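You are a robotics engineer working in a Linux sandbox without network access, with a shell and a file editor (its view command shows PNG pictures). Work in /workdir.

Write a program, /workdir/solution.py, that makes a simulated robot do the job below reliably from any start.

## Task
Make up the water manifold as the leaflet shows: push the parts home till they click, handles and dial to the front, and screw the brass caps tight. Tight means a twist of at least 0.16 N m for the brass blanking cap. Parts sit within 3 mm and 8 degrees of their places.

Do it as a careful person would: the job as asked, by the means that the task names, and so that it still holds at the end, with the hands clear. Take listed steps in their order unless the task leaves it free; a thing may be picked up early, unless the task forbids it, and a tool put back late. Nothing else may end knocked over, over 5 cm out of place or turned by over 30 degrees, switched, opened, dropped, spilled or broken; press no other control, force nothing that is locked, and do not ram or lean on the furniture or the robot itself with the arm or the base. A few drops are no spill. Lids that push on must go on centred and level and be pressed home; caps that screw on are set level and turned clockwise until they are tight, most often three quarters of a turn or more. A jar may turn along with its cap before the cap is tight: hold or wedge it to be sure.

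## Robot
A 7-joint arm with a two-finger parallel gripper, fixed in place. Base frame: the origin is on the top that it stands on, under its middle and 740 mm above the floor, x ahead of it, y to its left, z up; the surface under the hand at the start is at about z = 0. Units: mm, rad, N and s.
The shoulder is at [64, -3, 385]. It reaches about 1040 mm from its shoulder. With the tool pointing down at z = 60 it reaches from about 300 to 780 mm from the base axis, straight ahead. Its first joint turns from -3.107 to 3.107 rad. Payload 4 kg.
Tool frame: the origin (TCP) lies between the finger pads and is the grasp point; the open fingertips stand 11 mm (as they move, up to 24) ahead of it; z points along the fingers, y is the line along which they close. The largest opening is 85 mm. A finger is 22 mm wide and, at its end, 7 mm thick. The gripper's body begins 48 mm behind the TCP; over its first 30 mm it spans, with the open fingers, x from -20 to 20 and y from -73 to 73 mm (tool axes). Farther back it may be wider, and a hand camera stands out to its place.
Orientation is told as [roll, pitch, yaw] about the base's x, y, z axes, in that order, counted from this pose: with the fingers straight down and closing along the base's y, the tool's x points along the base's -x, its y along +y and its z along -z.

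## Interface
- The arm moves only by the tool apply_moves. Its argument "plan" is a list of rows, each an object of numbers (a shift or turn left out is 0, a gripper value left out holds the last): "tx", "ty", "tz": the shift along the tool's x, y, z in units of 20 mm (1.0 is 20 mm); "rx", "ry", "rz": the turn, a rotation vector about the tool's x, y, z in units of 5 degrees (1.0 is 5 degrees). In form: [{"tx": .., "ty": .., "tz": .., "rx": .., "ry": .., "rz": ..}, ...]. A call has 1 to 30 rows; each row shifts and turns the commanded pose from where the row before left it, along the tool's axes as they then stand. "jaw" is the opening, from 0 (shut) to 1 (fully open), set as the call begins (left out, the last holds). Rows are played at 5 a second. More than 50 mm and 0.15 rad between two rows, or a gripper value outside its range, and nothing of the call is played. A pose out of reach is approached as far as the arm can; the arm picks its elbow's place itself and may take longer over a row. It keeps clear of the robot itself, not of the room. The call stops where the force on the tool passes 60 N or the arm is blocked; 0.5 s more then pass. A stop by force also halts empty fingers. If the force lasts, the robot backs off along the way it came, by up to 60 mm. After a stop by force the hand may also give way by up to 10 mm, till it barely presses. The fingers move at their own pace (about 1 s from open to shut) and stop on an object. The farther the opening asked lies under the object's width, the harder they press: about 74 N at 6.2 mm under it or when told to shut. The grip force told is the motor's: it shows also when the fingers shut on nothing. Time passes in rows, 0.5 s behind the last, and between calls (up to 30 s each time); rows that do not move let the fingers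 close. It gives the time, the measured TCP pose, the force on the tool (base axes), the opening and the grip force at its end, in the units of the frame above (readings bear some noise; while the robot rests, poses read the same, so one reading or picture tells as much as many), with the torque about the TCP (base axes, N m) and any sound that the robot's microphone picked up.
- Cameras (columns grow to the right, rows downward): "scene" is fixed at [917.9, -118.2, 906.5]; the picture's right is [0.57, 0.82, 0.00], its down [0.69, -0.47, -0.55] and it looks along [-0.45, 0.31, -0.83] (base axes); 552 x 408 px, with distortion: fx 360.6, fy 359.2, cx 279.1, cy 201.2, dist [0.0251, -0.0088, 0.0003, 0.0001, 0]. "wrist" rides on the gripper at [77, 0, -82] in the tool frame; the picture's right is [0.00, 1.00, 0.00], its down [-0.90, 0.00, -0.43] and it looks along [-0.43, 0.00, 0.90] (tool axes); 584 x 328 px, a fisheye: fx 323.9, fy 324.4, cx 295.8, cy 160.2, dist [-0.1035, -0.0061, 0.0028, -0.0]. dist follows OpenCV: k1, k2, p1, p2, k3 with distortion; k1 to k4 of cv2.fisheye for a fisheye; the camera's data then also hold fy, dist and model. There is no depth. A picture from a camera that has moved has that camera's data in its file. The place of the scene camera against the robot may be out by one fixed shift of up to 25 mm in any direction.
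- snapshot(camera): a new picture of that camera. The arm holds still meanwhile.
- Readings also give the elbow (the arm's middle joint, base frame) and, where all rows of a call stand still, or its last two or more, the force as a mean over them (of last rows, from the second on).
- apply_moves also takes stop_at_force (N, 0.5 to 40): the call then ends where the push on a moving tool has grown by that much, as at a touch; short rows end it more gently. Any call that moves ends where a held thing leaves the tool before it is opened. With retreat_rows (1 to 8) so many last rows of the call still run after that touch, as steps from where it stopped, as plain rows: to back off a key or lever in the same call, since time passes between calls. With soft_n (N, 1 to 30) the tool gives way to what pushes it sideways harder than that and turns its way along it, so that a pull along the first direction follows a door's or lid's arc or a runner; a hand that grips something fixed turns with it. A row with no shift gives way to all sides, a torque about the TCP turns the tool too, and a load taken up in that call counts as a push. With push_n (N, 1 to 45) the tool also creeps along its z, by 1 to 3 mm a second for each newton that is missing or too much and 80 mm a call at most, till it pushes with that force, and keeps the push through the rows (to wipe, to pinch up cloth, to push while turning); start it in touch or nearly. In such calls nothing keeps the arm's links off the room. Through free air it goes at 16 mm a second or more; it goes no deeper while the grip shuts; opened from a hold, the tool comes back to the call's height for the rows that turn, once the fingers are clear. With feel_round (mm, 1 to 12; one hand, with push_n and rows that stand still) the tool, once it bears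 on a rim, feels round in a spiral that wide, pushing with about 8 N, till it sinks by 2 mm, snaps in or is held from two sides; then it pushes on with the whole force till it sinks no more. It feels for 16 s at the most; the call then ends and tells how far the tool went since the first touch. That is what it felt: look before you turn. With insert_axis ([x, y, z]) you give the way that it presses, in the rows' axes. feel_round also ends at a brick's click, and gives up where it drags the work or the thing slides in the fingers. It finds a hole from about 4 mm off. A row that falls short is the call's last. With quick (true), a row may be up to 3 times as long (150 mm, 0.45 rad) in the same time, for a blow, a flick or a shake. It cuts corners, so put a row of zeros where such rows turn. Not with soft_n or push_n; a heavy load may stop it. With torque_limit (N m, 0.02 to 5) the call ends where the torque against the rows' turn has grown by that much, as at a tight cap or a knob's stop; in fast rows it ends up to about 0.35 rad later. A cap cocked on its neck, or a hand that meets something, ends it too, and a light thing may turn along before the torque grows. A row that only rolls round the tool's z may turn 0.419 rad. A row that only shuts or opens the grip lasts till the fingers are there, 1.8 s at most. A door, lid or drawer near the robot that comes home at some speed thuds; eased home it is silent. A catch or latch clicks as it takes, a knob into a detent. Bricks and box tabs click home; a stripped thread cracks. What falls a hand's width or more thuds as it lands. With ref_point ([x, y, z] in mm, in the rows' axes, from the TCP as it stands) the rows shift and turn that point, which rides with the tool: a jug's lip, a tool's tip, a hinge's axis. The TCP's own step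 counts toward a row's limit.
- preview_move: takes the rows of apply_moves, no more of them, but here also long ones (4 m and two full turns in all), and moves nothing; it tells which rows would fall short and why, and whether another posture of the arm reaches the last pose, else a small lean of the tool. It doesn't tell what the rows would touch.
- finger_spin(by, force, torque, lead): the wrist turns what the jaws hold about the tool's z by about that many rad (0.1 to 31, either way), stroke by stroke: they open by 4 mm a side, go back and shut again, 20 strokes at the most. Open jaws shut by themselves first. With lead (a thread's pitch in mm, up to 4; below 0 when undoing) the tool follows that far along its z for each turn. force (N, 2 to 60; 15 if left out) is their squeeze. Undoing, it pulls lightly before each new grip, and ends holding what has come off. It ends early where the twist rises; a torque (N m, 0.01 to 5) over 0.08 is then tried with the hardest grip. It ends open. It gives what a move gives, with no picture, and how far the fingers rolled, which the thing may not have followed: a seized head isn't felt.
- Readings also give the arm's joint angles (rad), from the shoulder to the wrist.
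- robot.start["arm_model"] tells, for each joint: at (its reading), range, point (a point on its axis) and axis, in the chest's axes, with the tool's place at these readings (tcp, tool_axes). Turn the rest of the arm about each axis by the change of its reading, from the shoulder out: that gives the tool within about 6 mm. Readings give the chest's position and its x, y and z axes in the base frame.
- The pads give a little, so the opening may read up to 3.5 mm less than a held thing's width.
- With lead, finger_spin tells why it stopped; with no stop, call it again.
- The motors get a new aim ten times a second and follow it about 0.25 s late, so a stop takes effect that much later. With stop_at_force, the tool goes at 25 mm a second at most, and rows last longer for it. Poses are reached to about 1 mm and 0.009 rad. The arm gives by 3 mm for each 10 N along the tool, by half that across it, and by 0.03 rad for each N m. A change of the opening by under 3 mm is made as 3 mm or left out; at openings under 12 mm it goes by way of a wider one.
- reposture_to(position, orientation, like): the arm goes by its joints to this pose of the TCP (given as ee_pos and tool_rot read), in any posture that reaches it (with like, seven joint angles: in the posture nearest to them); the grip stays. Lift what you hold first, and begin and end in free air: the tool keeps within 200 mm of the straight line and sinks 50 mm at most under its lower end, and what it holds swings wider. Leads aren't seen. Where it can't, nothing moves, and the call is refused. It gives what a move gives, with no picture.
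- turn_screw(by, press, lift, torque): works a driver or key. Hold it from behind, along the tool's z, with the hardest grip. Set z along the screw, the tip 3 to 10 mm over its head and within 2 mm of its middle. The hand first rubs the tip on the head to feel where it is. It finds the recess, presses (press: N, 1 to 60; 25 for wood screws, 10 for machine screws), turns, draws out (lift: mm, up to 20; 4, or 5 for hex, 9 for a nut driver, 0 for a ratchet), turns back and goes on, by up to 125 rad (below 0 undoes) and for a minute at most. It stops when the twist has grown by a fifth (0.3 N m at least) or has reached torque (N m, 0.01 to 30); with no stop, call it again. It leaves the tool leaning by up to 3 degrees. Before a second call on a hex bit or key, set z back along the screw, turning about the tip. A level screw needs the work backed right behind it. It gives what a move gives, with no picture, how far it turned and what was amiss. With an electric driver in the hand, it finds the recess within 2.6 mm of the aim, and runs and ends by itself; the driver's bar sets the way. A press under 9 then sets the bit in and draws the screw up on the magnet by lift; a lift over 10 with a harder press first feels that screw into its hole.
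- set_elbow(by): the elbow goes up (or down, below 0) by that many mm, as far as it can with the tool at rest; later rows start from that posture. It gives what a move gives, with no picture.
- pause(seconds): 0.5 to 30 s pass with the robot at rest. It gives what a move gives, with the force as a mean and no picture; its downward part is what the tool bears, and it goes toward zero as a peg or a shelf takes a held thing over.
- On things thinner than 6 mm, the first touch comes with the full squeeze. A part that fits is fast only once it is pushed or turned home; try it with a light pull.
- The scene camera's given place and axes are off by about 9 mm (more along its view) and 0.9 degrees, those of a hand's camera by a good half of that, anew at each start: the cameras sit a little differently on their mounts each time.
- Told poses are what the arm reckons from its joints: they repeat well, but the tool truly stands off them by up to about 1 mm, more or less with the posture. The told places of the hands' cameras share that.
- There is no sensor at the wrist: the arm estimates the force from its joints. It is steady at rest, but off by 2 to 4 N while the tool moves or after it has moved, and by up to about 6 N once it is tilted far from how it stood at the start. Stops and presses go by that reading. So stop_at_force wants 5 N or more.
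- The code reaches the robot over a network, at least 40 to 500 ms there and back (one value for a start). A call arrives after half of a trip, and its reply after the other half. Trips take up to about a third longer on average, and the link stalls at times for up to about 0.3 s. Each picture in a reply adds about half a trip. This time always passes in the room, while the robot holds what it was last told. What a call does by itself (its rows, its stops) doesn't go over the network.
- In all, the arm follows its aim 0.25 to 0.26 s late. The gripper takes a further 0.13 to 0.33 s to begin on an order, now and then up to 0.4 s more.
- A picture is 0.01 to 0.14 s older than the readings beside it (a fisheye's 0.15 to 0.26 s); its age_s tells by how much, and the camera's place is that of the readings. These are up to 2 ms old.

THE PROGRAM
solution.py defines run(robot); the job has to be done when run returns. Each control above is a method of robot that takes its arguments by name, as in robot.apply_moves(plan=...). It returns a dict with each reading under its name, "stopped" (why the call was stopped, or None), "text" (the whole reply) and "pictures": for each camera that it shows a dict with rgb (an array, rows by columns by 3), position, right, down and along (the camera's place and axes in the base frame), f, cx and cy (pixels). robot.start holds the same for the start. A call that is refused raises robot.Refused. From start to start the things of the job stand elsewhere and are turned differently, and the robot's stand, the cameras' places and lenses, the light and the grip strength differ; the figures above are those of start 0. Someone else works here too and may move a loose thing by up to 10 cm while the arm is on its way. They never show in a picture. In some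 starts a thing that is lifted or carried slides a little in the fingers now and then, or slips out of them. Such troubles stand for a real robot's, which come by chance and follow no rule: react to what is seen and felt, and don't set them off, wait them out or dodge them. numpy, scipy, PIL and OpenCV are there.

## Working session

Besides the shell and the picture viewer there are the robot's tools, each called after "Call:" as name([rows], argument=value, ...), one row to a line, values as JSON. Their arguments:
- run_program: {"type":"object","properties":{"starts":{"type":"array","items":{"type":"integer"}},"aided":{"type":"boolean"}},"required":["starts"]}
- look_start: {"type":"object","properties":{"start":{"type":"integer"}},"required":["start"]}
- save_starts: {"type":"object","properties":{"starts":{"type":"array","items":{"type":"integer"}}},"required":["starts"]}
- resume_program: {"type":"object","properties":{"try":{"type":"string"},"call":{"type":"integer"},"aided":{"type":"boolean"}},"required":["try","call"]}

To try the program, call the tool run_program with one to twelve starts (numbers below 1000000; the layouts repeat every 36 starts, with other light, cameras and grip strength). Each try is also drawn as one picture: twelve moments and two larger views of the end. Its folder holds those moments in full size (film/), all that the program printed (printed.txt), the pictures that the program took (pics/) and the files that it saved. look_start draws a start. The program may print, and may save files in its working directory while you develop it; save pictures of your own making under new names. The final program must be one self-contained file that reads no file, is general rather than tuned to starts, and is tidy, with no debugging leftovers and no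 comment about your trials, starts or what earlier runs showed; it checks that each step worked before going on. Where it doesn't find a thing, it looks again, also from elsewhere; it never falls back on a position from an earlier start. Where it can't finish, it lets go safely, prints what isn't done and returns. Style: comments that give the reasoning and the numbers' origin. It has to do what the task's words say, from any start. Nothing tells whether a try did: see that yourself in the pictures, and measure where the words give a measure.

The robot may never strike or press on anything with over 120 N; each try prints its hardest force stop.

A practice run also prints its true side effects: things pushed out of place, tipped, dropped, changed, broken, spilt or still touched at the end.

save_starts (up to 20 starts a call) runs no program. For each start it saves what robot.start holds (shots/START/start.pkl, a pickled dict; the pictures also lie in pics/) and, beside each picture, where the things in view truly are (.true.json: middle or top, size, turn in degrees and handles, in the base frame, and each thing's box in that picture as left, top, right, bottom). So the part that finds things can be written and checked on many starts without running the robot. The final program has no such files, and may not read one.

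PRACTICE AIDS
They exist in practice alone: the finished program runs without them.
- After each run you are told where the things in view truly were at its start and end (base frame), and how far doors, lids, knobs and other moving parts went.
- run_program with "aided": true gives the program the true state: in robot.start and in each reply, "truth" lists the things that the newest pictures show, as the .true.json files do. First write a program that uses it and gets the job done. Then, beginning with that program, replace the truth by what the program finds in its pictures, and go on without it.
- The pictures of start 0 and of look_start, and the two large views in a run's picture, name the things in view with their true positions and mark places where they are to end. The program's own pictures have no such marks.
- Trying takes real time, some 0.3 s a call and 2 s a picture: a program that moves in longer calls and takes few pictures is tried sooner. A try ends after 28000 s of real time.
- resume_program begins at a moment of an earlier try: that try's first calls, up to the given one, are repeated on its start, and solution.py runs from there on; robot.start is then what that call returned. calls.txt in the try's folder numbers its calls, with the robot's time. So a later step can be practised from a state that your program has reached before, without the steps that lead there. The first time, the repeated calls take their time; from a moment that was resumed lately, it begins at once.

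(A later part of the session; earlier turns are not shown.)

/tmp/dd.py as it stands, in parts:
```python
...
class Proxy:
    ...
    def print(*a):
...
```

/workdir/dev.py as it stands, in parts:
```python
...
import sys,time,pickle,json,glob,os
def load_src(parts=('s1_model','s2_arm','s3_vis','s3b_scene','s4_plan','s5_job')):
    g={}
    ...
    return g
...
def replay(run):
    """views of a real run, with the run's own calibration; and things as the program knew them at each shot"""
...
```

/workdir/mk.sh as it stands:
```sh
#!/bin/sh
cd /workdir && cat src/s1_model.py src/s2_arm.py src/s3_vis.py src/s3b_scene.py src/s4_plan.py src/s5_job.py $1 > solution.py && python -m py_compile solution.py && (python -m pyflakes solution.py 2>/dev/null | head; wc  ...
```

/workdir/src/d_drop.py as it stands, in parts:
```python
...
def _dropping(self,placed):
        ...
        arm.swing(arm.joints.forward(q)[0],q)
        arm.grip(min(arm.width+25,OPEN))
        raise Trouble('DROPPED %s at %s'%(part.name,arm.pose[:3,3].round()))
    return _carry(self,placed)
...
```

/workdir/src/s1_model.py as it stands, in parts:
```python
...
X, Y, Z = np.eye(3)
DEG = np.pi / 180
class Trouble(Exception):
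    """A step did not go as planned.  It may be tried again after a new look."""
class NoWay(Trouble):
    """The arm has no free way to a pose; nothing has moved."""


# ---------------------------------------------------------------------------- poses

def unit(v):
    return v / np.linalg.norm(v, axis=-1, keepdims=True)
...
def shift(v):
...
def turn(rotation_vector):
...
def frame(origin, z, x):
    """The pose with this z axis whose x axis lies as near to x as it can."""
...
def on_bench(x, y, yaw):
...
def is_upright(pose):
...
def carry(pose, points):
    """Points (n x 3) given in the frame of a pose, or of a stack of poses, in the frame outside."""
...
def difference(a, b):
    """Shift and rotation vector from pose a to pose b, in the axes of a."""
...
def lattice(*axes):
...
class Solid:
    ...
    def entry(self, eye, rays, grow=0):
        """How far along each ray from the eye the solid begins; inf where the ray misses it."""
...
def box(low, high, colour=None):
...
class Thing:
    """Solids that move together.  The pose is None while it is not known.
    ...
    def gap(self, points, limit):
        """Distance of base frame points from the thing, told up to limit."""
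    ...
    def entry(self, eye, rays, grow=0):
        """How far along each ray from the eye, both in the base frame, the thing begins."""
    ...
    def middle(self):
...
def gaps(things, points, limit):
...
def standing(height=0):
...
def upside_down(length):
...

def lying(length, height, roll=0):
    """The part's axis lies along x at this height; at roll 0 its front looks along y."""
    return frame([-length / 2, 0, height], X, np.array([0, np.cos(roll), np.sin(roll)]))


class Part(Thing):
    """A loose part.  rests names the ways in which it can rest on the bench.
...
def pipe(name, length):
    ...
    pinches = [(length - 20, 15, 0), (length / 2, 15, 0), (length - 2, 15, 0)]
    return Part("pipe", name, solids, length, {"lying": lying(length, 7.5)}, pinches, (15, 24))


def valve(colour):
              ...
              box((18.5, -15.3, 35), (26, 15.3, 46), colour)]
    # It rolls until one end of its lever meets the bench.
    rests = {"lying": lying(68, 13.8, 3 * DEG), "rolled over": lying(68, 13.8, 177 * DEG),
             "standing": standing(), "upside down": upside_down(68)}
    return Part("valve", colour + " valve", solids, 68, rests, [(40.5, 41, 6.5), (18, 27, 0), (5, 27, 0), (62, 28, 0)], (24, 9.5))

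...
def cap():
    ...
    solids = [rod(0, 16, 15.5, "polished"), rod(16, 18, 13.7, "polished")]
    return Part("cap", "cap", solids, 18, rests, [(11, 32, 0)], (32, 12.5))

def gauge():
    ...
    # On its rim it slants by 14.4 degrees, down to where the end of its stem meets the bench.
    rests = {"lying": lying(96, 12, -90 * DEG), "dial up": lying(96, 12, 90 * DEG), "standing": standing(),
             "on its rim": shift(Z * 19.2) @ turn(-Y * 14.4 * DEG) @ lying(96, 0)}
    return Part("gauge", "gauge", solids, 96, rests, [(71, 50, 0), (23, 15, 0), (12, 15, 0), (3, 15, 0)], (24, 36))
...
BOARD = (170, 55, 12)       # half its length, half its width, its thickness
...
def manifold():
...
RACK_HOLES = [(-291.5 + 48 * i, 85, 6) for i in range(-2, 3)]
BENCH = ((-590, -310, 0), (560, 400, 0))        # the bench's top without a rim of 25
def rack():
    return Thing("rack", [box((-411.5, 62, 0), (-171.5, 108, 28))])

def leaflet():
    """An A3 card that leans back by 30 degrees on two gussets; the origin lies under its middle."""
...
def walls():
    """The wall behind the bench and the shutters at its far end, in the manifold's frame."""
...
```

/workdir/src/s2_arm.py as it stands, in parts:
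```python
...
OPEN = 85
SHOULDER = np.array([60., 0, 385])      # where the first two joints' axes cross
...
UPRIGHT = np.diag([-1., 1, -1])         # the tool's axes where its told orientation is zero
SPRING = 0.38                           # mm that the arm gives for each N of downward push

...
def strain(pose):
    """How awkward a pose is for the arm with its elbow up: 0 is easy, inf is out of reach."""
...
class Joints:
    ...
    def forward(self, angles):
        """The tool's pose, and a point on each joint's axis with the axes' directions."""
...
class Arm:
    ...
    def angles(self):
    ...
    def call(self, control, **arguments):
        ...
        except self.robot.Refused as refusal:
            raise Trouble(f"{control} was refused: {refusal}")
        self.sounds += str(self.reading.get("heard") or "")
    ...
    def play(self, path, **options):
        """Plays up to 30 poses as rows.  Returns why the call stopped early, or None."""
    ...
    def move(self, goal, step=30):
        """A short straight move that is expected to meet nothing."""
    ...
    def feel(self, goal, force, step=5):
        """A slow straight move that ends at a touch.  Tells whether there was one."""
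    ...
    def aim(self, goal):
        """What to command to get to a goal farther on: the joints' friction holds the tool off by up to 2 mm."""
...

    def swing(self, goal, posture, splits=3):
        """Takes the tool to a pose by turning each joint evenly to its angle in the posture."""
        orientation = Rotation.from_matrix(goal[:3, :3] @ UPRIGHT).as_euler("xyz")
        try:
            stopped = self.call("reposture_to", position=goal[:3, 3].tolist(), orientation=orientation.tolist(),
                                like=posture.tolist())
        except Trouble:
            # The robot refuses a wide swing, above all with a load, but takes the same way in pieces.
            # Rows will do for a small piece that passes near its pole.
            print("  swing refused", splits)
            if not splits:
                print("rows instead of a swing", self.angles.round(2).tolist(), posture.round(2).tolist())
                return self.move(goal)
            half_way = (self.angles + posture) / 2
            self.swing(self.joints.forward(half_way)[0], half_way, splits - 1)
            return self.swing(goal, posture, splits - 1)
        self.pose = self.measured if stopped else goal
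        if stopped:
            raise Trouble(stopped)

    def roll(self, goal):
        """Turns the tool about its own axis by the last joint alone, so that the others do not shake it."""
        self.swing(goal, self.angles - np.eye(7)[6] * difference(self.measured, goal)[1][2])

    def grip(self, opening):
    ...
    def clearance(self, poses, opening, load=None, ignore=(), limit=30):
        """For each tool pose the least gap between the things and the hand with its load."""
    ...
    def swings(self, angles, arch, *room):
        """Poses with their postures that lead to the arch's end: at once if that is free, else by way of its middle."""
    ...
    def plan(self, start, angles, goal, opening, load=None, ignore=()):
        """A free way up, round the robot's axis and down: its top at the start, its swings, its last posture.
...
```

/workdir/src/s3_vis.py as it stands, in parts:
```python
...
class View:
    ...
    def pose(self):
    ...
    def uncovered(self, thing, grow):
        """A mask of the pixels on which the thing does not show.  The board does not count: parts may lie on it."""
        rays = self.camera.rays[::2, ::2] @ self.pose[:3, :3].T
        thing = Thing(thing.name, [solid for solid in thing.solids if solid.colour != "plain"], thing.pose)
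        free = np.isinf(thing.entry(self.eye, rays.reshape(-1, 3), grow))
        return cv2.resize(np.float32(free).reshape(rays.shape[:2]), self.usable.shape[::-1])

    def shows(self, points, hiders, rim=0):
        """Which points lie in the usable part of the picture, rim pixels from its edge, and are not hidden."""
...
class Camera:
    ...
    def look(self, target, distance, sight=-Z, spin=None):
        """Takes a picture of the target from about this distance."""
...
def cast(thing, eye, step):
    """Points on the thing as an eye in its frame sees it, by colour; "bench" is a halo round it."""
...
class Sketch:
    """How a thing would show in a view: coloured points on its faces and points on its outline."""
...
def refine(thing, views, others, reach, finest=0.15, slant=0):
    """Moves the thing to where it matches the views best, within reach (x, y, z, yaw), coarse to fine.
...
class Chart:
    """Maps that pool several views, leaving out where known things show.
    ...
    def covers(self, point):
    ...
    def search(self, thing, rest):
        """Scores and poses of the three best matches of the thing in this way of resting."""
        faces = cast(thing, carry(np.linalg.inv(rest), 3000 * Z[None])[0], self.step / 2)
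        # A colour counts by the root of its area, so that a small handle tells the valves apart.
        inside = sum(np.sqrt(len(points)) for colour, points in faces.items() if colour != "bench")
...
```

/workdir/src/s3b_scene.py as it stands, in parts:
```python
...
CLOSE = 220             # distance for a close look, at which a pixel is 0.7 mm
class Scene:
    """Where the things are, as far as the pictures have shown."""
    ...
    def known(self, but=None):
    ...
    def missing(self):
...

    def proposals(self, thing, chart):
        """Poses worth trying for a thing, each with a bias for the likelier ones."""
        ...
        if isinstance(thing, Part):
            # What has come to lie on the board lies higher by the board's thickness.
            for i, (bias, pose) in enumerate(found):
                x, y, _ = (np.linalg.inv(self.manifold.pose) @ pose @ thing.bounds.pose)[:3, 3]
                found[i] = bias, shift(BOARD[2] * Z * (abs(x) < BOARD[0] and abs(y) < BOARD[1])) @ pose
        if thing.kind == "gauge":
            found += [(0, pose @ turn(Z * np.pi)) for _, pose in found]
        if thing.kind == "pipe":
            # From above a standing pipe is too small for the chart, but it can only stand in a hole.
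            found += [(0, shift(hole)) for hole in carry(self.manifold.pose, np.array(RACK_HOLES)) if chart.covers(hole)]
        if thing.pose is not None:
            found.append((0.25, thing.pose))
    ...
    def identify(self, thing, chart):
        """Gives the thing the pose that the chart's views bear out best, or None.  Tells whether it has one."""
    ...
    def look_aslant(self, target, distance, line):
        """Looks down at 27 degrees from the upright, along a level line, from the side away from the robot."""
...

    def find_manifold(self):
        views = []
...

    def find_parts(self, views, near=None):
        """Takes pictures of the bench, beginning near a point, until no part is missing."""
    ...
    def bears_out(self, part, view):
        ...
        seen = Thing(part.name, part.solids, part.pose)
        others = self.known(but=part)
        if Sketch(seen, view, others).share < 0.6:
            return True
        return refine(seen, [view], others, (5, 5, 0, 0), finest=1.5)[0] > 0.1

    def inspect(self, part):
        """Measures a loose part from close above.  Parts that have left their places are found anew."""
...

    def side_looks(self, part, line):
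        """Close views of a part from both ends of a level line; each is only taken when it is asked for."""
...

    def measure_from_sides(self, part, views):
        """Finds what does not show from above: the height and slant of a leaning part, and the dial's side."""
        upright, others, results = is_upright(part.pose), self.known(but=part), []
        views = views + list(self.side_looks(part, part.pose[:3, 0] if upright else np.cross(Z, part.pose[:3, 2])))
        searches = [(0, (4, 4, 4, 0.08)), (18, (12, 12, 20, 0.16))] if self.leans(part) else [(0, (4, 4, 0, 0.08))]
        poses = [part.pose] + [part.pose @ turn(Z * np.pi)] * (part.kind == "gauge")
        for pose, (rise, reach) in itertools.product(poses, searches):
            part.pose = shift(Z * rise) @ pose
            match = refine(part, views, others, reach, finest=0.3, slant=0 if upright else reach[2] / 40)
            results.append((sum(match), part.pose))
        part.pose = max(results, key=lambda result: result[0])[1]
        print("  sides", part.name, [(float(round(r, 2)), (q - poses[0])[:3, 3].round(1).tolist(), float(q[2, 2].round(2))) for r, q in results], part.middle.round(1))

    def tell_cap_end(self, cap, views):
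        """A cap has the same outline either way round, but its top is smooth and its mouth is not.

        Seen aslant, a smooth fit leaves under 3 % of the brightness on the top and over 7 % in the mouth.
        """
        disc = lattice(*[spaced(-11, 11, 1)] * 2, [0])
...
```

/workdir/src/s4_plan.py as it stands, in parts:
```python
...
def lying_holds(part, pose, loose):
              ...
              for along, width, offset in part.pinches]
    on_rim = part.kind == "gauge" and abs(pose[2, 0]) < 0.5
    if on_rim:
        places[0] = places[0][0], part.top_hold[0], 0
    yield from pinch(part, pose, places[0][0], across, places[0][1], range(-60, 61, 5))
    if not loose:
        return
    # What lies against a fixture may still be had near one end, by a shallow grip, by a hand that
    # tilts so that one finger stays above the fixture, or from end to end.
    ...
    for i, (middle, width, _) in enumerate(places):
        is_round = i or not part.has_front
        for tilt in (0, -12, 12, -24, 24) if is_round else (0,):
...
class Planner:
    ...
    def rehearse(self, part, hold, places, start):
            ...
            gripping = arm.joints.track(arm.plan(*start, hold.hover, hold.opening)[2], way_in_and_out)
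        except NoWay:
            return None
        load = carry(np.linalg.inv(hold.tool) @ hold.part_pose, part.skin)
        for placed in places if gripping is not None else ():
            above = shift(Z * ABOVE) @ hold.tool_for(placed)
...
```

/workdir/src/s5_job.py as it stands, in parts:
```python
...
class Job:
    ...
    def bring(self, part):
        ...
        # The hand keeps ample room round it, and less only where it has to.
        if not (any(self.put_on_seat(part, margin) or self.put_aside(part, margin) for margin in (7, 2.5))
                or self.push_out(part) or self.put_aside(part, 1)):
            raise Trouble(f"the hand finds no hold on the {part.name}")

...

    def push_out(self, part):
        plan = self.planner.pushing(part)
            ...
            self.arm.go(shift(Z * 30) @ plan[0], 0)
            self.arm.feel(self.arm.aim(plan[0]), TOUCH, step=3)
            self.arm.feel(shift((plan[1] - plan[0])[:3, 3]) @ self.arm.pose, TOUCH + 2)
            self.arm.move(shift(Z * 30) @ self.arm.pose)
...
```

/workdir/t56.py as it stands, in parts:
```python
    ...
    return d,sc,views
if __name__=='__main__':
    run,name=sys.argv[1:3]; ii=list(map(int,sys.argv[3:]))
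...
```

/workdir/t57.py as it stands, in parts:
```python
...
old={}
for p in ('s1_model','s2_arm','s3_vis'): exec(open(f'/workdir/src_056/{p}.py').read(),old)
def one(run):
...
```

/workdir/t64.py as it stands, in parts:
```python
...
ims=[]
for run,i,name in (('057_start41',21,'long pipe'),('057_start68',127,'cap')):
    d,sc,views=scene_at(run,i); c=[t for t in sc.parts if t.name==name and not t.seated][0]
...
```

View /workdir/v/a.png

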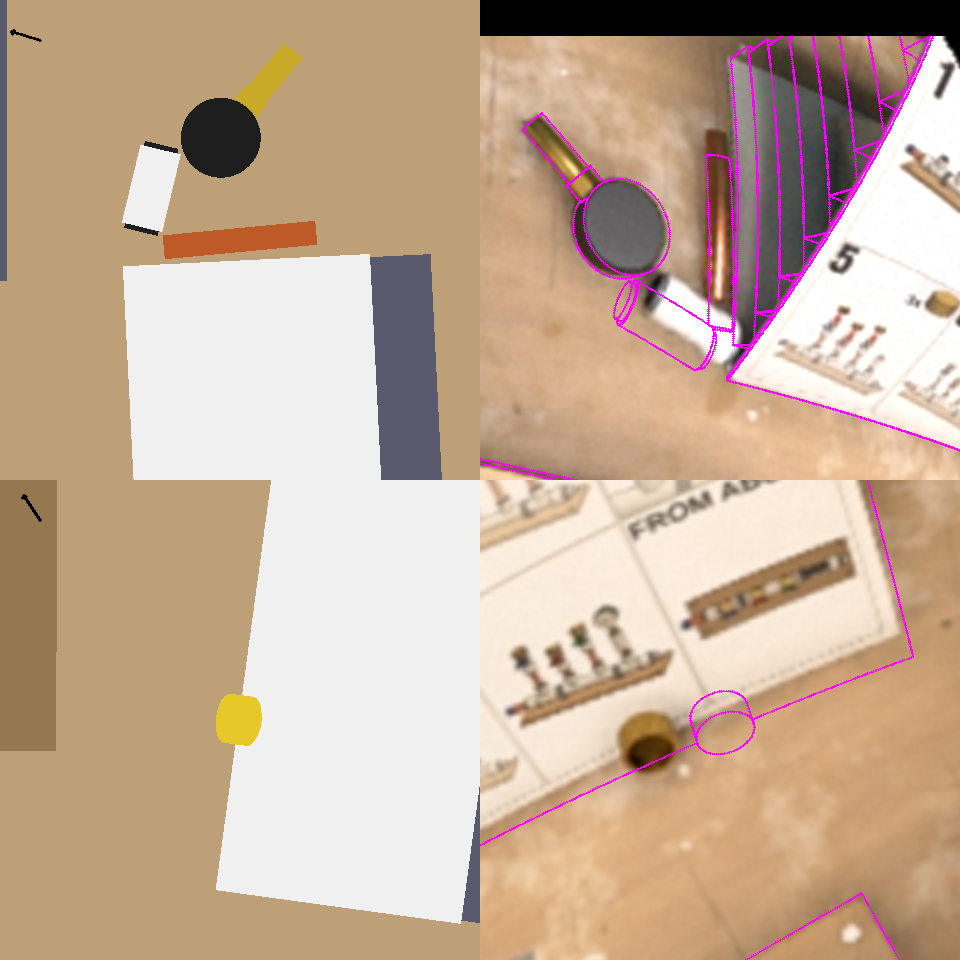

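```bash
cd /workdir && export OMP_NUM_THREADS=1 OPENBLAS_NUM_THREADS=1 && ./lc.sh 057_start41 44 116 | grep -v " swing " | cut -c1-120; cat > t65.py <<'E'
from t56 import *
d,cam,views,world=replay('057_start41')
for i in range(10,22):
    W=world(i); print(i,views[i].label,[(t.name[:6],t.middle.round().tolist(),t.pose[:2,2].round(2).tolist()) for t in W[4:] if t.pose is not None and t.name in('coupler','gauge') or t is W[4] and t.pose is not None])
E
python t65.py
```

```text
#44 111.7 mv2  p=[301,-29,186] F=[-0.1,-0.2,-0.4] w=14.7
#46 114.4 mv1 jaw0.46 p=[297,-79,190] F=[0.9,-0.5,-0.2] w=40.3 thud
>> trouble: DROPPED long pipe at [297. -80. 190.]
#47 115.7 mv1 jaw0.62 p=[297,-79,190] F=[0.7,-0.6,-0.1] w=53.1
#48 116.9 mv3  p=[297,-79,240] F=[0.0,-0.9,-0.8] w=53.1
#49 118.9 mv1 jaw1.0 p=[297,-79,240] F=[0.2,-0.7,-0.8] w=85.3
#56 123.3 mv1  p=[257,-149,356] F=[1.3,-0.4,-0.2] w=85.3
#59 125.3 mv1  p=[245,-155,373] F=[2.0,-0.6,-0.5] w=85.3
#61 126.3 mv1  p=[234,-161,389] F=[2.8,-1.0,-0.4] w=85.3
#63 snapshot 10 find_parts
#66 snapshot 11 find_parts
#69 snapshot 12 inspect
>> push long pipe [ 552. -105.   30.] [504. -90.  30.]
#70 144.8 mv2  p=[459,-93,157] F=[1.4,-0.9,0.0] w=85.3
#71 146.8 mv1 jaw0.0 p=[459,-93,157] F=[2.0,-1.3,0.6] w=0.0
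#73 155.9 mv6  p=[552,-105,60] F=[-0.4,-0.1,0.7] w=0.0
#74 158.5 mv10 {sf7} p=[552,-105,30] F=[1.2,-0.7,0.7] w=0.0
#75 161.2 mv10 {sf9} p=[504,-91,29] F=[0.9,-0.1,0.8] w=0.0
#76 162.2 mv2  p=[504,-91,60] F=[0.7,-0.6,-0.3] w=0.0
#77 164.9 mv8  p=[504,-91,276] F=[-0.6,-0.7,0.2] w=0.0
#78 166.9 mv1 jaw1.0 p=[504,-91,276] F=[-0.6,-0.5,0.3] w=85.3
#81 177.9 mv2  p=[471,-89,121] F=[0.2,-0.7,1.3] w=85.3
#83 snapshot 13 inspect
>> push long pipe [ 395. -125.   30.] [ 440. -103.   30.]
#84 183.5 mv1  p=[471,-89,140] F=[1.1,-0.8,-0.1] w=85.3
#85 185.5 mv1 jaw0.0 p=[471,-89,139] F=[1.2,-1.0,-0.1] w=0.0
#87 195.5 mv2  p=[394,-124,59] F=[1.5,-0.9,1.1] w=0.0
#88 197.2 mv10 {sf7} p=[395,-124,50] F=[1.0,-0.4,1.2] w=0.0  stopped in row 6: the force on the tool changed by as much 
#89 199.8 mv10 {sf9} p=[440,-103,49] F=[1.7,-0.7,0.4] w=0.0
#90 200.9 mv2  p=[440,-102,80] F=[2.0,-0.2,-0.2] w=0.0
>> trouble: no place from which to look
#91 205.3 mv3  p=[440,-101,129] F=[1.0,-0.6,-0.3] w=0.0
#92 206.8 mv2  p=[440,-102,184] F=[1.0,-0.8,0.1] w=0.0
#93 209.1 mv1 jaw1.0 p=[440,-102,184] F=[1.3,-0.9,0.3] w=85.3
#100 snapshot 14 inspect
>> push long pipe [ 395. -125.   30.] [ 440. -103.   30.]
#101 238.5 mv1 jaw0.0 p=[445,-97,121] F=[1.0,-0.9,0.0] w=0.0
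#104 247.1 mv2  p=[394,-124,59] F=[1.2,-0.8,0.6] w=0.0
#105 249.1 mv11 {sf7} p=[395,-125,47] F=[0.8,-0.3,1.2] w=0.0  stopped in row 7: the force on the tool changed by as much
#106 251.9 mv11 {sf9} p=[439,-102,48] F=[1.2,-0.3,-0.1] w=0.0
#107 252.9 mv2  p=[440,-102,78] F=[2.1,-0.8,-0.2] w=0.0
#108 254.7 mv4  p=[440,-102,186] F=[1.1,-1.2,1.3] w=0.0
#109 256.7 mv1 jaw1.0 p=[441,-102,186] F=[1.3,-1.0,0.7] w=84.8
#112 snapshot 15 inspect
#115 snapshot 16 inspect
>> trouble: the hand finds no hold on the long pipe
#116 276.1 mv3  p=[467,-88,171] F=[0.1,-0.1,-0.5] w=84.8
10 find_parts/logged [('couple', [342.0, -91.0, 13.0], [-0.28, -0.96]), ('gauge', [471.0, -41.0, 12.0], [-0.64, -0.77])]
11 find_parts/logged [('couple', [342.0, -91.0, 13.0], [-0.28, -0.96]), ('gauge', [471.0, -41.0, 12.0], [-0.64, -0.77])]
12 inspect/logged [('long p', [482.0, -119.0, 7.0], [-1.0, -0.05]), ('couple', [342.0, -91.0, 13.0], [-0.28, -0.96]), ('gauge', [471.0, -41.0, 12.0], [-0.64, -0.77])]
13 inspect/logged [('long p', [484.0, -121.0, 7.0], [-1.0, -0.05]), ('couple', [342.0, -91.0, 13.0], [-0.28, -0.96]), ('gauge', [471.0, -41.0, 12.0], [-0.64, -0.77])]
14 inspect/logged [('long p', [468.0, -123.0, 8.0], [1.0, 0.09]), ('couple', [342.0, -91.0, 13.0], [-0.28, -0.96]), ('gauge', [471.0, -41.0, 12.0], [-0.64, -0.77])]
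15 inspect/logged [('long p', [468.0, -123.0, 8.0], [1.0, 0.09]), ('couple', [342.0, -91.0, 13.0], [-0.28, -0.96]), ('gauge', [471.0, -41.0, 12.0], [-0.64, -0.77])]
16 inspect/logged [('long p', [468.0, -123.0, 8.0], [1.0, 0.09]), ('couple', [412.0, -91.0, 13.0], [0.23, 0.97]), ('gauge', [471.0, -41.0, 12.0], [-0.64, -0.77])]
17 inspect/logged [('long p', [468.0, -123.0, 8.0], [1.0, 0.09]), ('couple', [412.0, -91.0, 13.0], [0.23, 0.97]), ('gauge', [471.0, -41.0, 12.0], [-0.64, -0.77])]
18 inspect/logged [('long p', [468.0, -123.0, 8.0], [1.0, 0.09]), ('couple', [412.0, -91.0, 13.0], [0.23, 0.97]), ('gauge', [471.0, -41.0, 12.0], [-0.64, -0.77])]
19 inspect/logged [('long p', [468.0, -123.0, 8.0], [1.0, 0.09]), ('couple', [412.0, -91.0, 13.0], [0.23, 0.97]), ('gauge', [471.0, -41.0, 12.0], [-0.64, -0.77])]
20 inspect/logged [('long p', [468.0, -123.0, 8.0], [1.0, 0.09]), ('couple', [412.0, -91.0, 13.0], [0.23, 0.97]), ('gauge', [471.0, -41.0, 12.0], [-0.64, -0.77])]
21 inspect/logged [('long p', [468.0, -123.0, 8.0], [1.0, 0.09]), ('couple', [412.0, -91.0, 13.0], [0.23, 0.97]), ('gauge', [471.0, -41.0, 12.0], [-0.64, -0.77])]
```

```bash
cd /workdir && cp -r src src_057 && python - <<'E'
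import re
def sub(f,a,b):
    s=open(f).read(); assert s.count(a)==1,(f,a,s.count(a)); open(f,'w').write(s.replace(a,b))
m,arm,vis,sc,pl,job=['src/%s.py'%n for n in ('s1_model','s2_arm','s3_vis','s3b_scene','s4_plan','s5_job')]
# (a) swings in pieces
s=open(arm).read(); i=s.index('    def swing(self, goal, posture, splits=3):'); j=s.index('    def roll(self, goal):')
s=s[:i]+'''    def swing(self, goal, posture, splits=3):
        """Takes the tool to a pose by turning each joint evenly to its angle in the posture.

        The robot refuses a wide swing or picks a way of its own for it, so that is made in pieces.
        Rows will do for a small piece that it refuses, as it does near its pole.
        """
        if np.abs(posture - self.angles)[:6].max() < WIDEST_SWING:
            orientation = Rotation.from_matrix(goal[:3, :3] @ UPRIGHT).as_euler("xyz")
            with contextlib.suppress(Refusal):
                stopped = self.call("reposture_to", position=goal[:3, 3].tolist(), orientation=orientation.tolist(),
                                    like=posture.tolist())
                self.pose = self.measured if stopped else goal
                if stopped:
                    raise Trouble(stopped)
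                return
        if not splits:
            print("rows instead of a swing", self.angles.round(2).tolist(), posture.round(2).tolist())
            return self.move(goal)
        half_way = (self.angles + posture) / 2
        self.swing(self.joints.forward(half_way)[0], half_way, splits - 1)
        self.swing(goal, posture, splits - 1)

'''+s[j:]
open(arm,'w').write(s)
sub(arm,'raise Trouble(f"{control} was refused: {refusal}")','raise Refusal(f"{control} was refused: {refusal}")')
sub(arm,'''SPRING = 0.38 ''','''WIDEST_SWING = 1.3                      # of any joint but the last; the tool then keeps near the straight line
SPRING = 0.38 ''')
sub(m,'''    """The arm has no free way to a pose; nothing has moved."""
''','''    """The arm has no free way to a pose; nothing has moved."""


class Refusal(Trouble):
    """The robot has refused a call; nothing has moved."""
''')
# (b) standing pipes, (c) valve on its lever, (d) cap pinches
sub(m,'''    return Part("pipe", name, solids, length, {"lying": lying(length, 7.5)}, pinches, (15, 24))''',
'''    rests = {"lying": lying(length, 7.5), "standing": standing()}
    return Part("pipe", name, solids, length, rests, pinches, (15, 24))''')
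sub(m,'''def lying(length, height, roll=0):
    """The part's axis lies along x at this height; at roll 0 its front looks along y."""
    return frame([-length / 2, 0, height], X, np.array([0, np.cos(roll), np.sin(roll)]))''',
'''def lying(length, height, roll=0, slant=0):
    """The part's axis runs along x, with its middle at this height; at roll 0 its front looks along y."""
    level = frame(-X * length / 2, X, np.array([0, np.cos(roll * DEG), np.sin(roll * DEG)]))
    return shift(Z * height) @ turn(-Y * slant * DEG) @ level''')
sub(m,'''    # It rolls until one end of its lever meets the bench.
    rests = {"lying": lying(68, 13.8, 3 * DEG), "rolled over": lying(68, 13.8, 177 * DEG),
             "standing": standing(), "upside down": upside_down(68)}''',
'''    # It rolls until one end of its lever meets the bench.  On the lever's flat it may tip either way.
    rests = {"lying": lying(68, 13.8, 3), "rolled over": lying(68, 13.8, 177),
             "standing": standing(), "upside down": upside_down(68), "on its lever": lying(68, 26, -90),
             "tipped to its foot": lying(68, 23.8, -90, 21.5), "tipped to its thread": lying(68, 28.4, -90, -32)}''')
sub(m,'''    rests = {"lying": lying(96, 12, -90 * DEG), "dial up": lying(96, 12, 90 * DEG), "standing": standing(),
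             "on its rim": shift(Z * 19.2) @ turn(-Y * 14.4 * DEG) @ lying(96, 0)}''',
'''    rests = {"lying": lying(96, 12, -90), "dial up": lying(96, 12, 90), "standing": standing(),
             "on its rim": lying(96, 19.2, 0, 14.4)}''')
sub(m,'rests, [(11, 32, 0)], (32, 12.5))','rests, [(11, 32, 0), (2, 32, 0), (16, 32, 0)], (32, 12.5))')
sub(m,'box((-411.5, 62, 0), (-171.5, 108, 28))])','box((-411.5, 62, 0), (-171.5, 108, 28), "plain")])')
sub(vis,'''        """A mask of the pixels on which the thing does not show.  The board does not count: parts may lie on it."""
        rays = self.camera.rays[::2, ::2] @ self.pose[:3, :3].T
        thing = Thing(thing.name, [solid for solid in thing.solids if solid.colour != "plain"], thing.pose)
        free = np.isinf(thing.entry(self.eye, rays.reshape(-1, 3), grow))
''','''        """A mask of the pixels on which the thing does not show.  Board and rack do not count: parts may lie on them."""
        solids = [solid for solid in thing.solids if solid.colour != "plain"]
        if not solids:
            return 1
        rays = self.camera.rays[::2, ::2] @ self.pose[:3, :3].T
        free = np.isinf(Thing(thing.name, solids, thing.pose).entry(self.eye, rays.reshape(-1, 3), grow))
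''')
sub(vis,'''        faces = cast(thing, carry(np.linalg.inv(rest), 3000 * Z[None])[0], self.step / 2)
''','''        # From straight above a standing pipe shows next to nothing, so that is drawn from one side.
        eye = 3000 * (Z + 0.4 * X * (thing.kind == "pipe" and is_upright(rest)))
        faces = cast(thing, carry(np.linalg.inv(rest), eye[None])[0], self.step / 2)
''')
sub(sc,'''            # What has come to lie on the board lies higher by the board's thickness.
            for i, (bias, pose) in enumerate(found):
                x, y, _ = (np.linalg.inv(self.manifold.pose) @ pose @ thing.bounds.pose)[:3, 3]
                found[i] = bias, shift(BOARD[2] * Z * (abs(x) < BOARD[0] and abs(y) < BOARD[1])) @ pose
''','''            found = [(bias, shift(Z * self.ground((pose @ thing.bounds.pose)[:3, 3])) @ pose) for bias, pose in found]
''')
sub(sc,'''            # From above a standing pipe is too small for the chart, but it can only stand in a hole.
            found += [(0, shift(hole)) for hole in carry(self.manifold.pose, np.array(RACK_HOLES)) if chart.covers(hole)]
''','''            found += [(0.15, shift(hole)) for hole in self.holes() if chart.covers(hole)]
''')
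sub(sc,'''    def proposals(self, thing, chart):''','''    def holes(self):
        return carry(self.manifold.pose, np.array(RACK_HOLES))

    def ground(self, point):
        """The height of the wood under a point: the bench, the board or the rack."""
        eye = carry(np.linalg.inv(self.manifold.pose), point[None])[0] * [1, 1, 0] + 100 * Z
        return 100 - min(100, *(thing.solids[-1].entry(eye, -Z[None])[0] for thing in (self.manifold, self.rack)))

    def proposals(self, thing, chart):''')
# (e) leaflet, (g) neighbours, (h) second look
s=open(sc).read(); i=s.index('    def inspect(self, part):'); j=s.index('    def side_looks(self, part, line):')
s=s[:i]+'''    def check_others(self, view, but=None):
        """A loose part that a view does not bear out has been moved, and counts as missing."""
        for part in self.parts:
            if part is not but and part.pose is not None and not part.seated and not self.bears_out(part, view):
                part.pose = None

    def inspect(self, part):
        """Measures a loose part from close by.  Parts that have left their places are found anew."""
        self.mirages = []
        for _ in range(4):
            # The leaflet is light: a part that falls or is pushed against it shifts it.
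            if self.missing() or self.leaflet.gap(carry(part.pose, part.skin), 20).min() < 20:
                self.measure_leaflet([])
            if self.missing():
                self.find_parts([], self.lost_at)
            middle, views = part.middle, []
            for view in self.close_looks(part):
                views.append(view)
                self.check_others(view, but=part)
                # A cap's outline hardly tells from one side how it lies.
                if (part.kind != "cap" or len(views) > 1) and self.identify(part, self.chart_round(part, middle, views)):
                    break
            else:
                part.pose = None
                self.mirages.append((part, middle))
            if not self.missing() and np.linalg.norm(part.middle - middle) < 40:
                if self.leans(part) or not self.lies_plainly(part):
                    self.measure_from_sides(part, views)
                if part.kind == "cap":
                    self.tell_cap_end(part, views)
                return
            self.find_parts(views, middle)
        raise Trouble(f"a close look does not bear out the {part.name}")

    def chart_round(self, part, middle, views):
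        return Chart(views, self.known(but=part), shift(middle * [1, 1, 0]), ((-90, -90), (90, 90)), 3)

    def close_looks(self, part):
        """Close views of a part from above and aslant; each is only taken when it is asked for."""
        middle, standing_pipe = part.middle, part.kind == "pipe" and is_upright(part.pose)
        line = self.manifold.pose[:3, 1] if standing_pipe else unit(np.cross(Z, middle - SHOULDER))
        for slant in (0.5, 0) if standing_pipe else (0, 0.5):
            with contextlib.suppress(NoWay):
                yield self.look_aslant(middle, CLOSE, line * slant)

    def leans(self, part):
        """Whether a part touches something else, and so may not rest as it would on the bare bench."""
        standing_pipe = part.kind == "pipe" and is_upright(part.pose)
        return not standing_pipe and gaps(self.known(but=part), carry(part.pose, part.skin), 3).min() < 1.5

    def lies_plainly(self, part):
        """Whether one look is enough to tell the part's height, slant and front."""
        if part.kind == "pipe" and is_upright(part.pose):
            return np.linalg.norm(self.holes() - part.pose[:3, 3], axis=1).min() < 5
        # From above the gauge's faces look alike when it is on edge, and so do a valve's slants on its lever.
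        return not {"gauge": abs(part.pose[2, 0]) < 0.5, "valve": abs(part.pose[2, 0]) > 0.5}.get(part.kind)

'''+s[j:]
i=s.index('    def measure_from_sides(self, part, views):'); j=s.index('    def tell_cap_end(self, cap, views):')
s=s[:i]+'''    def measure_from_sides(self, part, views):
        """Finds what does not show from above: a part's way of resting, or its height and slant where it leans."""
        upright, others, first, results = is_upright(part.pose), self.known(but=part), part.pose, []
        views = views + list(self.side_looks(part, first[:3, 0] if upright else np.cross(Z, first[:3, 2])))
        if not self.identify(part, self.chart_round(part, part.middle, views), bias=0):
            part.pose = first
        elif not self.leans(part):
            print("  sides", part.name, part.middle.round(1), part.pose[:3, 2].round(2), part.pose[:3, 0].round(2))
            return
        poses = [first, part.pose] + [first @ turn(Z * np.pi)] * (part.kind == "gauge")
        for pose, (rise, reach) in itertools.product(poses, [(0, (4, 4, 4, 0.08)), (18, (12, 12, 20, 0.16))]):
            part.pose = shift(Z * rise) @ pose
            match = refine(part, views, others, reach, finest=0.3, slant=0 if is_upright(pose) else reach[2] / 40)
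            results.append((sum(match), part.pose))
        part.pose = max(results, key=lambda result: result[0])[1]
        print("  sides", part.name, [(float(round(r, 2)), (q - poses[0])[:3, 3].round(1).tolist(), float(q[2, 2].round(2))) for r, q in results], part.middle.round(1))

'''+s[j:]
open(sc,'w').write(s)
E
grep -n "look_aslant" src/*.py
```

```text
src/s3b_scene.py:92:        views.append(self.look_aslant(self.rack.middle + 40 * Z, 300, self.manifold.pose[:3, 1]))
src/s3b_scene.py:95:    def look_aslant(self, target, distance, line):
src/s3b_scene.py:218:                yield self.look_aslant(middle, CLOSE, line * slant)
```

```bash
cd /workdir && cat > ed.py <<'E'
def sub(f,a,b):
    s=open(f).read(); assert s.count(a)==1,(f,a,s.count(a)); open(f,'w').write(s.replace(a,b))
def block(f,a,b,new):
    s=open(f).read(); assert s.count(a)==1,(f,a); i=s.index(a); j=s.index(b,i+1) if b else len(s); open(f,'w').write(s[:i]+new+s[j:])
m,arm,vis,sc,pl,job=['/workdir/src/%s.py'%n for n in ('s1_model','s2_arm','s3_vis','s3b_scene','s4_plan','s5_job')]
E
python - <<'E'
from ed import *
block(sc,'    def look_aslant(self','    def find_manifold','''    def look_aslant(self, target, distance, line, slant=0.5):
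        """Looks down along a level line, from the side away from the robot."""
        return self.camera.look(target, distance, unit(-Z - slant * line * np.sign(line @ (target - SHOULDER))))

''')
sub(sc,'self.look_aslant(middle, CLOSE, line * slant)','self.look_aslant(middle, CLOSE, line, slant)')
sub(sc,'''            # The leaflet is light: a part that falls or is pushed against it shifts it.
            if self.missing() or self.leaflet.gap(carry(part.pose, part.skin), 20).min() < 20:
                self.measure_leaflet([])
            if self.missing():
                self.find_parts([], self.lost_at)
''','''            near = self.arm.pose[:3, 3]
            if self.missing() or self.leaflet.gap(carry(part.pose, part.skin), 15).min() < 15:
                self.measure_leaflet()
            if self.missing():
                self.find_parts([], near)
''')
sub(sc,'''    def find_parts(self, views, near=None):''','''    def measure_leaflet(self):
        """The leaflet is light, so a part that has fallen or been pushed against it may have shifted it."""
        with contextlib.suppress(NoWay):
            view = self.camera.look(self.leaflet.middle, 520)
            refine(self.leaflet, [view], self.known(but=self.leaflet), (24, 24, 0, 0.08), finest=1)

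    def find_parts(self, views, near=None):''')
sub(sc,'''                except NoWay:
                    continue
                self.spot_parts(views)''','''                except NoWay:
                    continue
                self.check_others(views[0])
                self.spot_parts(views)''')
sub(sc,'''        if not self.identify(part, self.chart_round(part, part.middle, views), bias=0):
            part.pose = first
''','''        chart, part.pose = self.chart_round(part, part.middle, views), None
        if not self.identify(part, chart):
            part.pose = first
''')
# holds
sub(pl,'''    on_rim = part.kind == "gauge" and abs(pose[2, 0]) < 0.5
    if on_rim:
        places[0] = places[0][0], part.top_hold[0], 0
''','''    on_rim = part.kind == "gauge" and abs(pose[2, 0]) < 0.5
    if on_rim:
        places[0] = places[0][0], part.top_hold[0], 0
    if part.kind == "valve" and abs(pose[2, 0]) > 0.5:
        # A lever that is not at the side is no use for the grip.
        del places[0]
''')
sub(pl,'is_round = i or not part.has_front','is_round = width < 40 and not (on_rim and i == 0)')
sub(job,'''        if not (any(self.put_on_seat(part, margin) or self.put_aside(part, margin) for margin in (7, 2.5))
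                or self.push_out(part) or self.put_aside(part, 1)):
''','''        if not (any(self.put_on_seat(part, margin) or self.put_aside(part, margin) for margin in (7, 2.5))
                or self.make_room(part) or self.push_out(part) or self.put_aside(part, 1)):
''')
sub(job,'''    def push_out(self, part):''','''    def make_room(self, part):
        """Puts aside a loose part that lies so near to this one that it may be in the hand's way."""
        for other in self.parts:
            if other is not part and not other.seated and other.gap(carry(part.pose, part.skin), 40).min() < 40:
                self.scene.inspect(other)
                if self.put_aside(other, 2.5):
                    return True
        return False

    def push_out(self, part):''')
sub(job,'''            self.arm.feel(self.arm.aim(plan[0]), TOUCH, step=3)
''','''            if self.arm.feel(self.arm.aim(plan[0]), TOUCH, step=3) and self.arm.pose[2, 3] > plan[0][2, 3] + 5:
                raise Trouble(f"the hand met something beside the {part.name}")
''')
E
export OMP_NUM_THREADS=1 OPENBLAS_NUM_THREADS=1; ./mk.sh; cat > t66.py <<'E'
# standing pipes / odd rests in far and close views
from t56 import *
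import sys
def scene(run):
    d,cam,views,world=replay(run)
    def at(i):
        W=world(i); sc=Scene.__new__(Scene); sc.fixtures=W[:4]; sc.parts=W[4:]; _,sc.manifold,sc.rack,sc.leaflet=W[:4]; sc.walls=walls(); sc.walls.pose=sc.manifold.pose
        sc.camera=cam; sc.arm=cam.arm; cam.arm.obstacles=sc.obstacles; sc.mirages=[]; return sc
    return d,views,at
if __name__=='__main__':
  for run,c,first,k in (('057_start38',(258,484,48),10,0),('057_start44',(496,-100,33),None,3),('057_start47',(241,286,61),None,1),('057_start53',(321,232,33),None,1)):
    d,views,at=scene(run); c=np.array(c,float); out=[]
    ii=[i for i in range(len(views)) if d['poses'][i][4+k][1] is None and i>8 and 'find_parts' in views[i].label]
    if k==3: ii=[i for i in ii if d['poses'][i][6][2]]
    n=0
    for i in ii[:40]:
        sc=at(i); v=views[i]; p=sc.parts[k]
        vis=v.shows(c[None],sc.known(),rim=20)[0]
        if not vis and n>5: continue
        n+=not vis
        sc.identify(p,Chart([v],sc.known(),sc.manifold.pose,BENCH,3.5))
        sl=np.degrees(np.arccos(unit(v.eye-c)[2]))
        out.append('%d:%s%s'%(i,'%.0f/%.0fdeg'%(np.linalg.norm(v.eye-c),sl) if vis else '-', '' if p.pose is None else '=%s%s'%('U' if is_upright(p.pose) else 'L',(p.middle-c).round().astype(int).tolist())))
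    print(run,' '.join(out),flush=True)
E
python t66.py
```

```text
2146 solution.py
057_start38 10:471/16deg=U[2, 0, 0] 11:481/20deg=U[0, 1, 0] 12:555/35deg=U[0, 0, 0] 13:- 14:- 15:- 16:-=L[-12, 63, -40] 18:459/9deg 19:-=U[1, -2, 0] 21:487/21deg=U[1, 1, 0] 22:484/21deg=U[1, -2, 0] 23:551/35deg=U[0, 0, 0] 24:- 25:506/26deg=U[0, -1, 0] 27:474/17deg=U[1, 1, 0] 28:497/24deg=U[1, 0, 0] 29:543/33deg=U[0, 1, 0] 31:470/15deg=U[1, 1, 0] 43:275/6deg=U[2, 0, 0] 44:302/25deg=U[1, 1, 0] 46:345/38deg=U[0, 0, 0]
057_start44 21:470/3deg 22:534/28deg=U[0, -1, 0] 23:- 24:550/34deg=U[0, -1, 0] 26:496/19deg=U[1, -1, 0] 27:- 28:-=U[1, -1, 0] 29:- 30:585/37deg=U[-1, -1, 0] 31:- 32:632/44deg=U[-3, 0, 0] 33:- 36:661/52deg=L[34, 21, -26] 38:495/19deg=U[0, -1, 0] 39:517/25deg=U[0, 0, 0] 40:530/28deg=U[0, -1, 0] 47:658/52deg=L[27, 17, -26] 52:292/8deg 53:310/25deg=U[0, -1, 0] 55:318/28deg=U[-1, -1, 0]
057_start47 12:422/9deg 13:451/49deg 15:462/20deg=U[1, 1, 0] 16:-=U[6, -9, -28] 17:557/39deg=U[1, 1, 0] 18:509/32deg=U[-15, -7, -28] 19:- 20:- 21:- 22:- 23:- 28:264/16deg=U[0, 1, 0] 42:635/75deg
057_start53 12:465/3deg 13:-=U[1, 0, 0] 15:454/9deg 16:495/20deg=U[0, 1, 0] 17:-=U[1, 0, 0] 18:- 19:- 20:- 21:- 24:478/14deg 25:465/16deg=U[2, 2, 0] 29:368/28deg=U[1, 0, 0] 37:469/18deg=U[1, 0, 0] 38:395/35deg=U[1, -1, 0] 40:482/16deg=U[1, 0, 0] 41:467/16deg=U[2, 1, 0] 46:493/24deg=U[2, 1, 0]
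```

```bash
cd /workdir && export OMP_NUM_THREADS=1 OPENBLAS_NUM_THREADS=1; cat > t67.py <<'E'
from t66 import *
from multiprocessing import Pool
def one(run):
    d,views,at=scene(run); out=[]; bad=[]; n=0
    sc=at(9); L0=sc.leaflet.pose.copy()
    for i in range(1,9):
        if Sketch(sc.leaflet,views[i],[]).share>0.75 and np.linalg.norm(views[i].eye-sc.leaflet.middle)<600:
            sc.leaflet.pose=L0@on_bench(7,-9,0.02); refine(sc.leaflet,[views[i]],sc.known(but=sc.leaflet),(24,24,0,.08),finest=1)
            out.append((i,difference(L0,sc.leaflet.pose)[0][:2].round(1).tolist(),round(float(difference(L0,sc.leaflet.pose)[1][2]/DEG),1))); sc.leaflet.pose=L0
    for i in range(10,min(len(views),70)):
        if not any(k in views[i].label for k in('find_parts','inspect','aslant')): continue
        sc=at(i)
        for p in sc.parts:
            if p.pose is not None and not p.seated:
                n+=1
                if not sc.bears_out(p,views[i]): bad.append((i,p.name,int(np.linalg.norm(views[i].eye-p.middle)),int(np.degrees(np.arccos(unit(views[i].eye-p.middle)[2])))))
    return run,out,n,bad
if __name__=='__main__':
    for r in Pool(2).imap(one,['057_start%d'%s for s in(36,38,44,50,53,56,59,62,65)]+['056_start122','056_start123']): print(*r)
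    d,views,at=scene('057_start65')
    for ii in ((43,),(43,44,45),(47,),(47,48),(49,50)):
        sc=at(ii[0]); p=sc.parts[5]; mid=p.middle; p.pose=None; t=time.time()
        sc.identify(p,sc.chart_round(p,mid,[views[i] for i in ii])); print(ii,p.pose is not None and (p.middle.round(1),p.pose[:3,2].round(2),p.pose[:3,0].round(2),sc.leans(p)),round(time.time()-t,1))
E
python t67.py
```

```text
057_start36 [(3, [-23.5, -0.7], -0.3)] 166 []
057_start38 [(3, [0.7, -0.7], -0.0)] 665 [(17, 'long pipe', 219, 0), (20, 'long pipe', 219, 0), (26, 'long pipe', 219, 0), (69, 'long pipe', 219, 0)]
057_start44 [(1, [2.3, -1.3], 0.4), (3, [0.6, -1.3], 0.1)] 456 [(25, 'short pipe', 220, 14), (37, 'short pipe', 220, 1)]
057_start50 [(1, [0.3, -0.9], -0.0), (3, [-0.1, -0.2], -0.0)] 177 [(11, 'short pipe', 191, 5), (12, 'short pipe', 457, 4), (13, 'short pipe', 191, 5)]
057_start53 [(3, [0.7, -0.4], 0.1)] 594 [(14, 'short pipe', 216, 0), (15, 'short pipe', 445, 6), (19, 'cap', 516, 18), (23, 'short pipe', 215, 1), (24, 'short pipe', 465, 9), (39, 'short pipe', 215, 1), (52, 'long pipe', 379, 3), (66, 'cap', 317, 13), (67, 'cap', 334, 22)]
057_start56 [(3, [0.0, -0.8], 0.0)] 145 []
057_start59 [(1, [0.6, -0.7], 0.1), (3, [0.6, -0.7], 0.0)] 179 [(32, 'coupler', 475, 10), (37, 'red valve', 199, 1), (43, 'coupler', 332, 52)]
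057_start62 [(1, [13.0, 0.7], 0.1), (3, [0.3, -0.7], -0.0)] 153 [(18, 'coupler', 491, 10), (19, 'coupler', 226, 17)]
057_start65 [(1, [-0.4, -0.5], 0.0), (3, [-0.4, -0.5], 0.0)] 218 [(10, 'coupler', 540, 24), (11, 'coupler', 224, 16)]
056_start122 [(1, [1.0, -0.4], -0.0), (3, [1.0, -0.4], 0.1)] 126 [(40, 'cap', 502, 12)]
056_start123 [(3, [25.0, -0.8], 0.0)] 356 []
(43,) (array([318.8, 151.3,  18.4]), array([-0.9 ,  0.22,  0.37]), array([-0.36,  0.09, -0.93]), np.False_) 2.3
(43, 44, 45) (array([318.8, 150.9,  18.4]), array([-0.9 ,  0.23,  0.37]), array([-0.36,  0.09, -0.93]), np.False_) 4.1
(47,) (array([396.6, 374.3,  20. ]), array([-0.86, -0.5 ,  0.  ]), array([ 0., -0., -1.]), np.False_) 2.4
(47, 48) (array([395.3, 374.5,  20. ]), array([-0.87, -0.49,  0.  ]), array([ 0., -0., -1.]), np.False_) 2.9
(49, 50) (array([398.7, 370. ,  20. ]), array([-0.86, -0.5 ,  0.  ]), array([ 0., -0., -1.]), np.False_) 3.3
```

```bash
cd /workdir && python - <<'E'
from ed import *
block(sc,'    def measure_leaflet(self):','    def find_parts(self','''    def measure_leaflet(self):
        """The leaflet is light, so a part that has fallen or been pushed against it may have shifted it."""
        views = []
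        for end in carry(self.leaflet.pose, lattice((-120, 120), [0], [140])):
            with contextlib.suppress(NoWay):
                views.append(self.camera.look(end, 520))
        refine(self.leaflet, views, self.known(but=self.leaflet), (24, 24, 0, 0.08), finest=1)

''')
sub(sc,'''        others = self.known(but=part)
        if Sketch(seen, view, others).share < 0.6:
            return True
''','''        others = self.known(but=part)
        sketch = Sketch(seen, view, others)
        if sketch.share < 0.6 or sketch.area < 80:
            return True
''')
sub('src/d_drop.py','''        arm.grip(min(arm.width+25,OPEN))
''','''        way=[shift(unit((swings[-1][0]-arm.pose)[:3,3]*[1,1,0]+1e-3)*12*i)@arm.pose for i in range(1,7)]
        if rng.uniform()<0.5 and arm.clearance(way,round(arm.width+25),arm.load).min()>8 and strain(way[-1])<2:
            arm.opening=min(arm.width+25,OPEN); arm.play(way,jaw=arm.opening/OPEN)
        else: arm.grip(min(arm.width+25,OPEN))
''')
E
cat > mkdrop.sh <<'E'
#!/bin/sh
cd /workdir; cat src/d_wrap.py src/d_drop.py | sed "s/if not m.startswith(' ') or/if not m.startswith((' ','rows','trouble: DROP','push')) or/" > /tmp/dd.py; ./mk.sh /tmp/dd.py
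E
chmod +x mkdrop.sh; ./mkdrop.sh
```

```text
2216 solution.py
```

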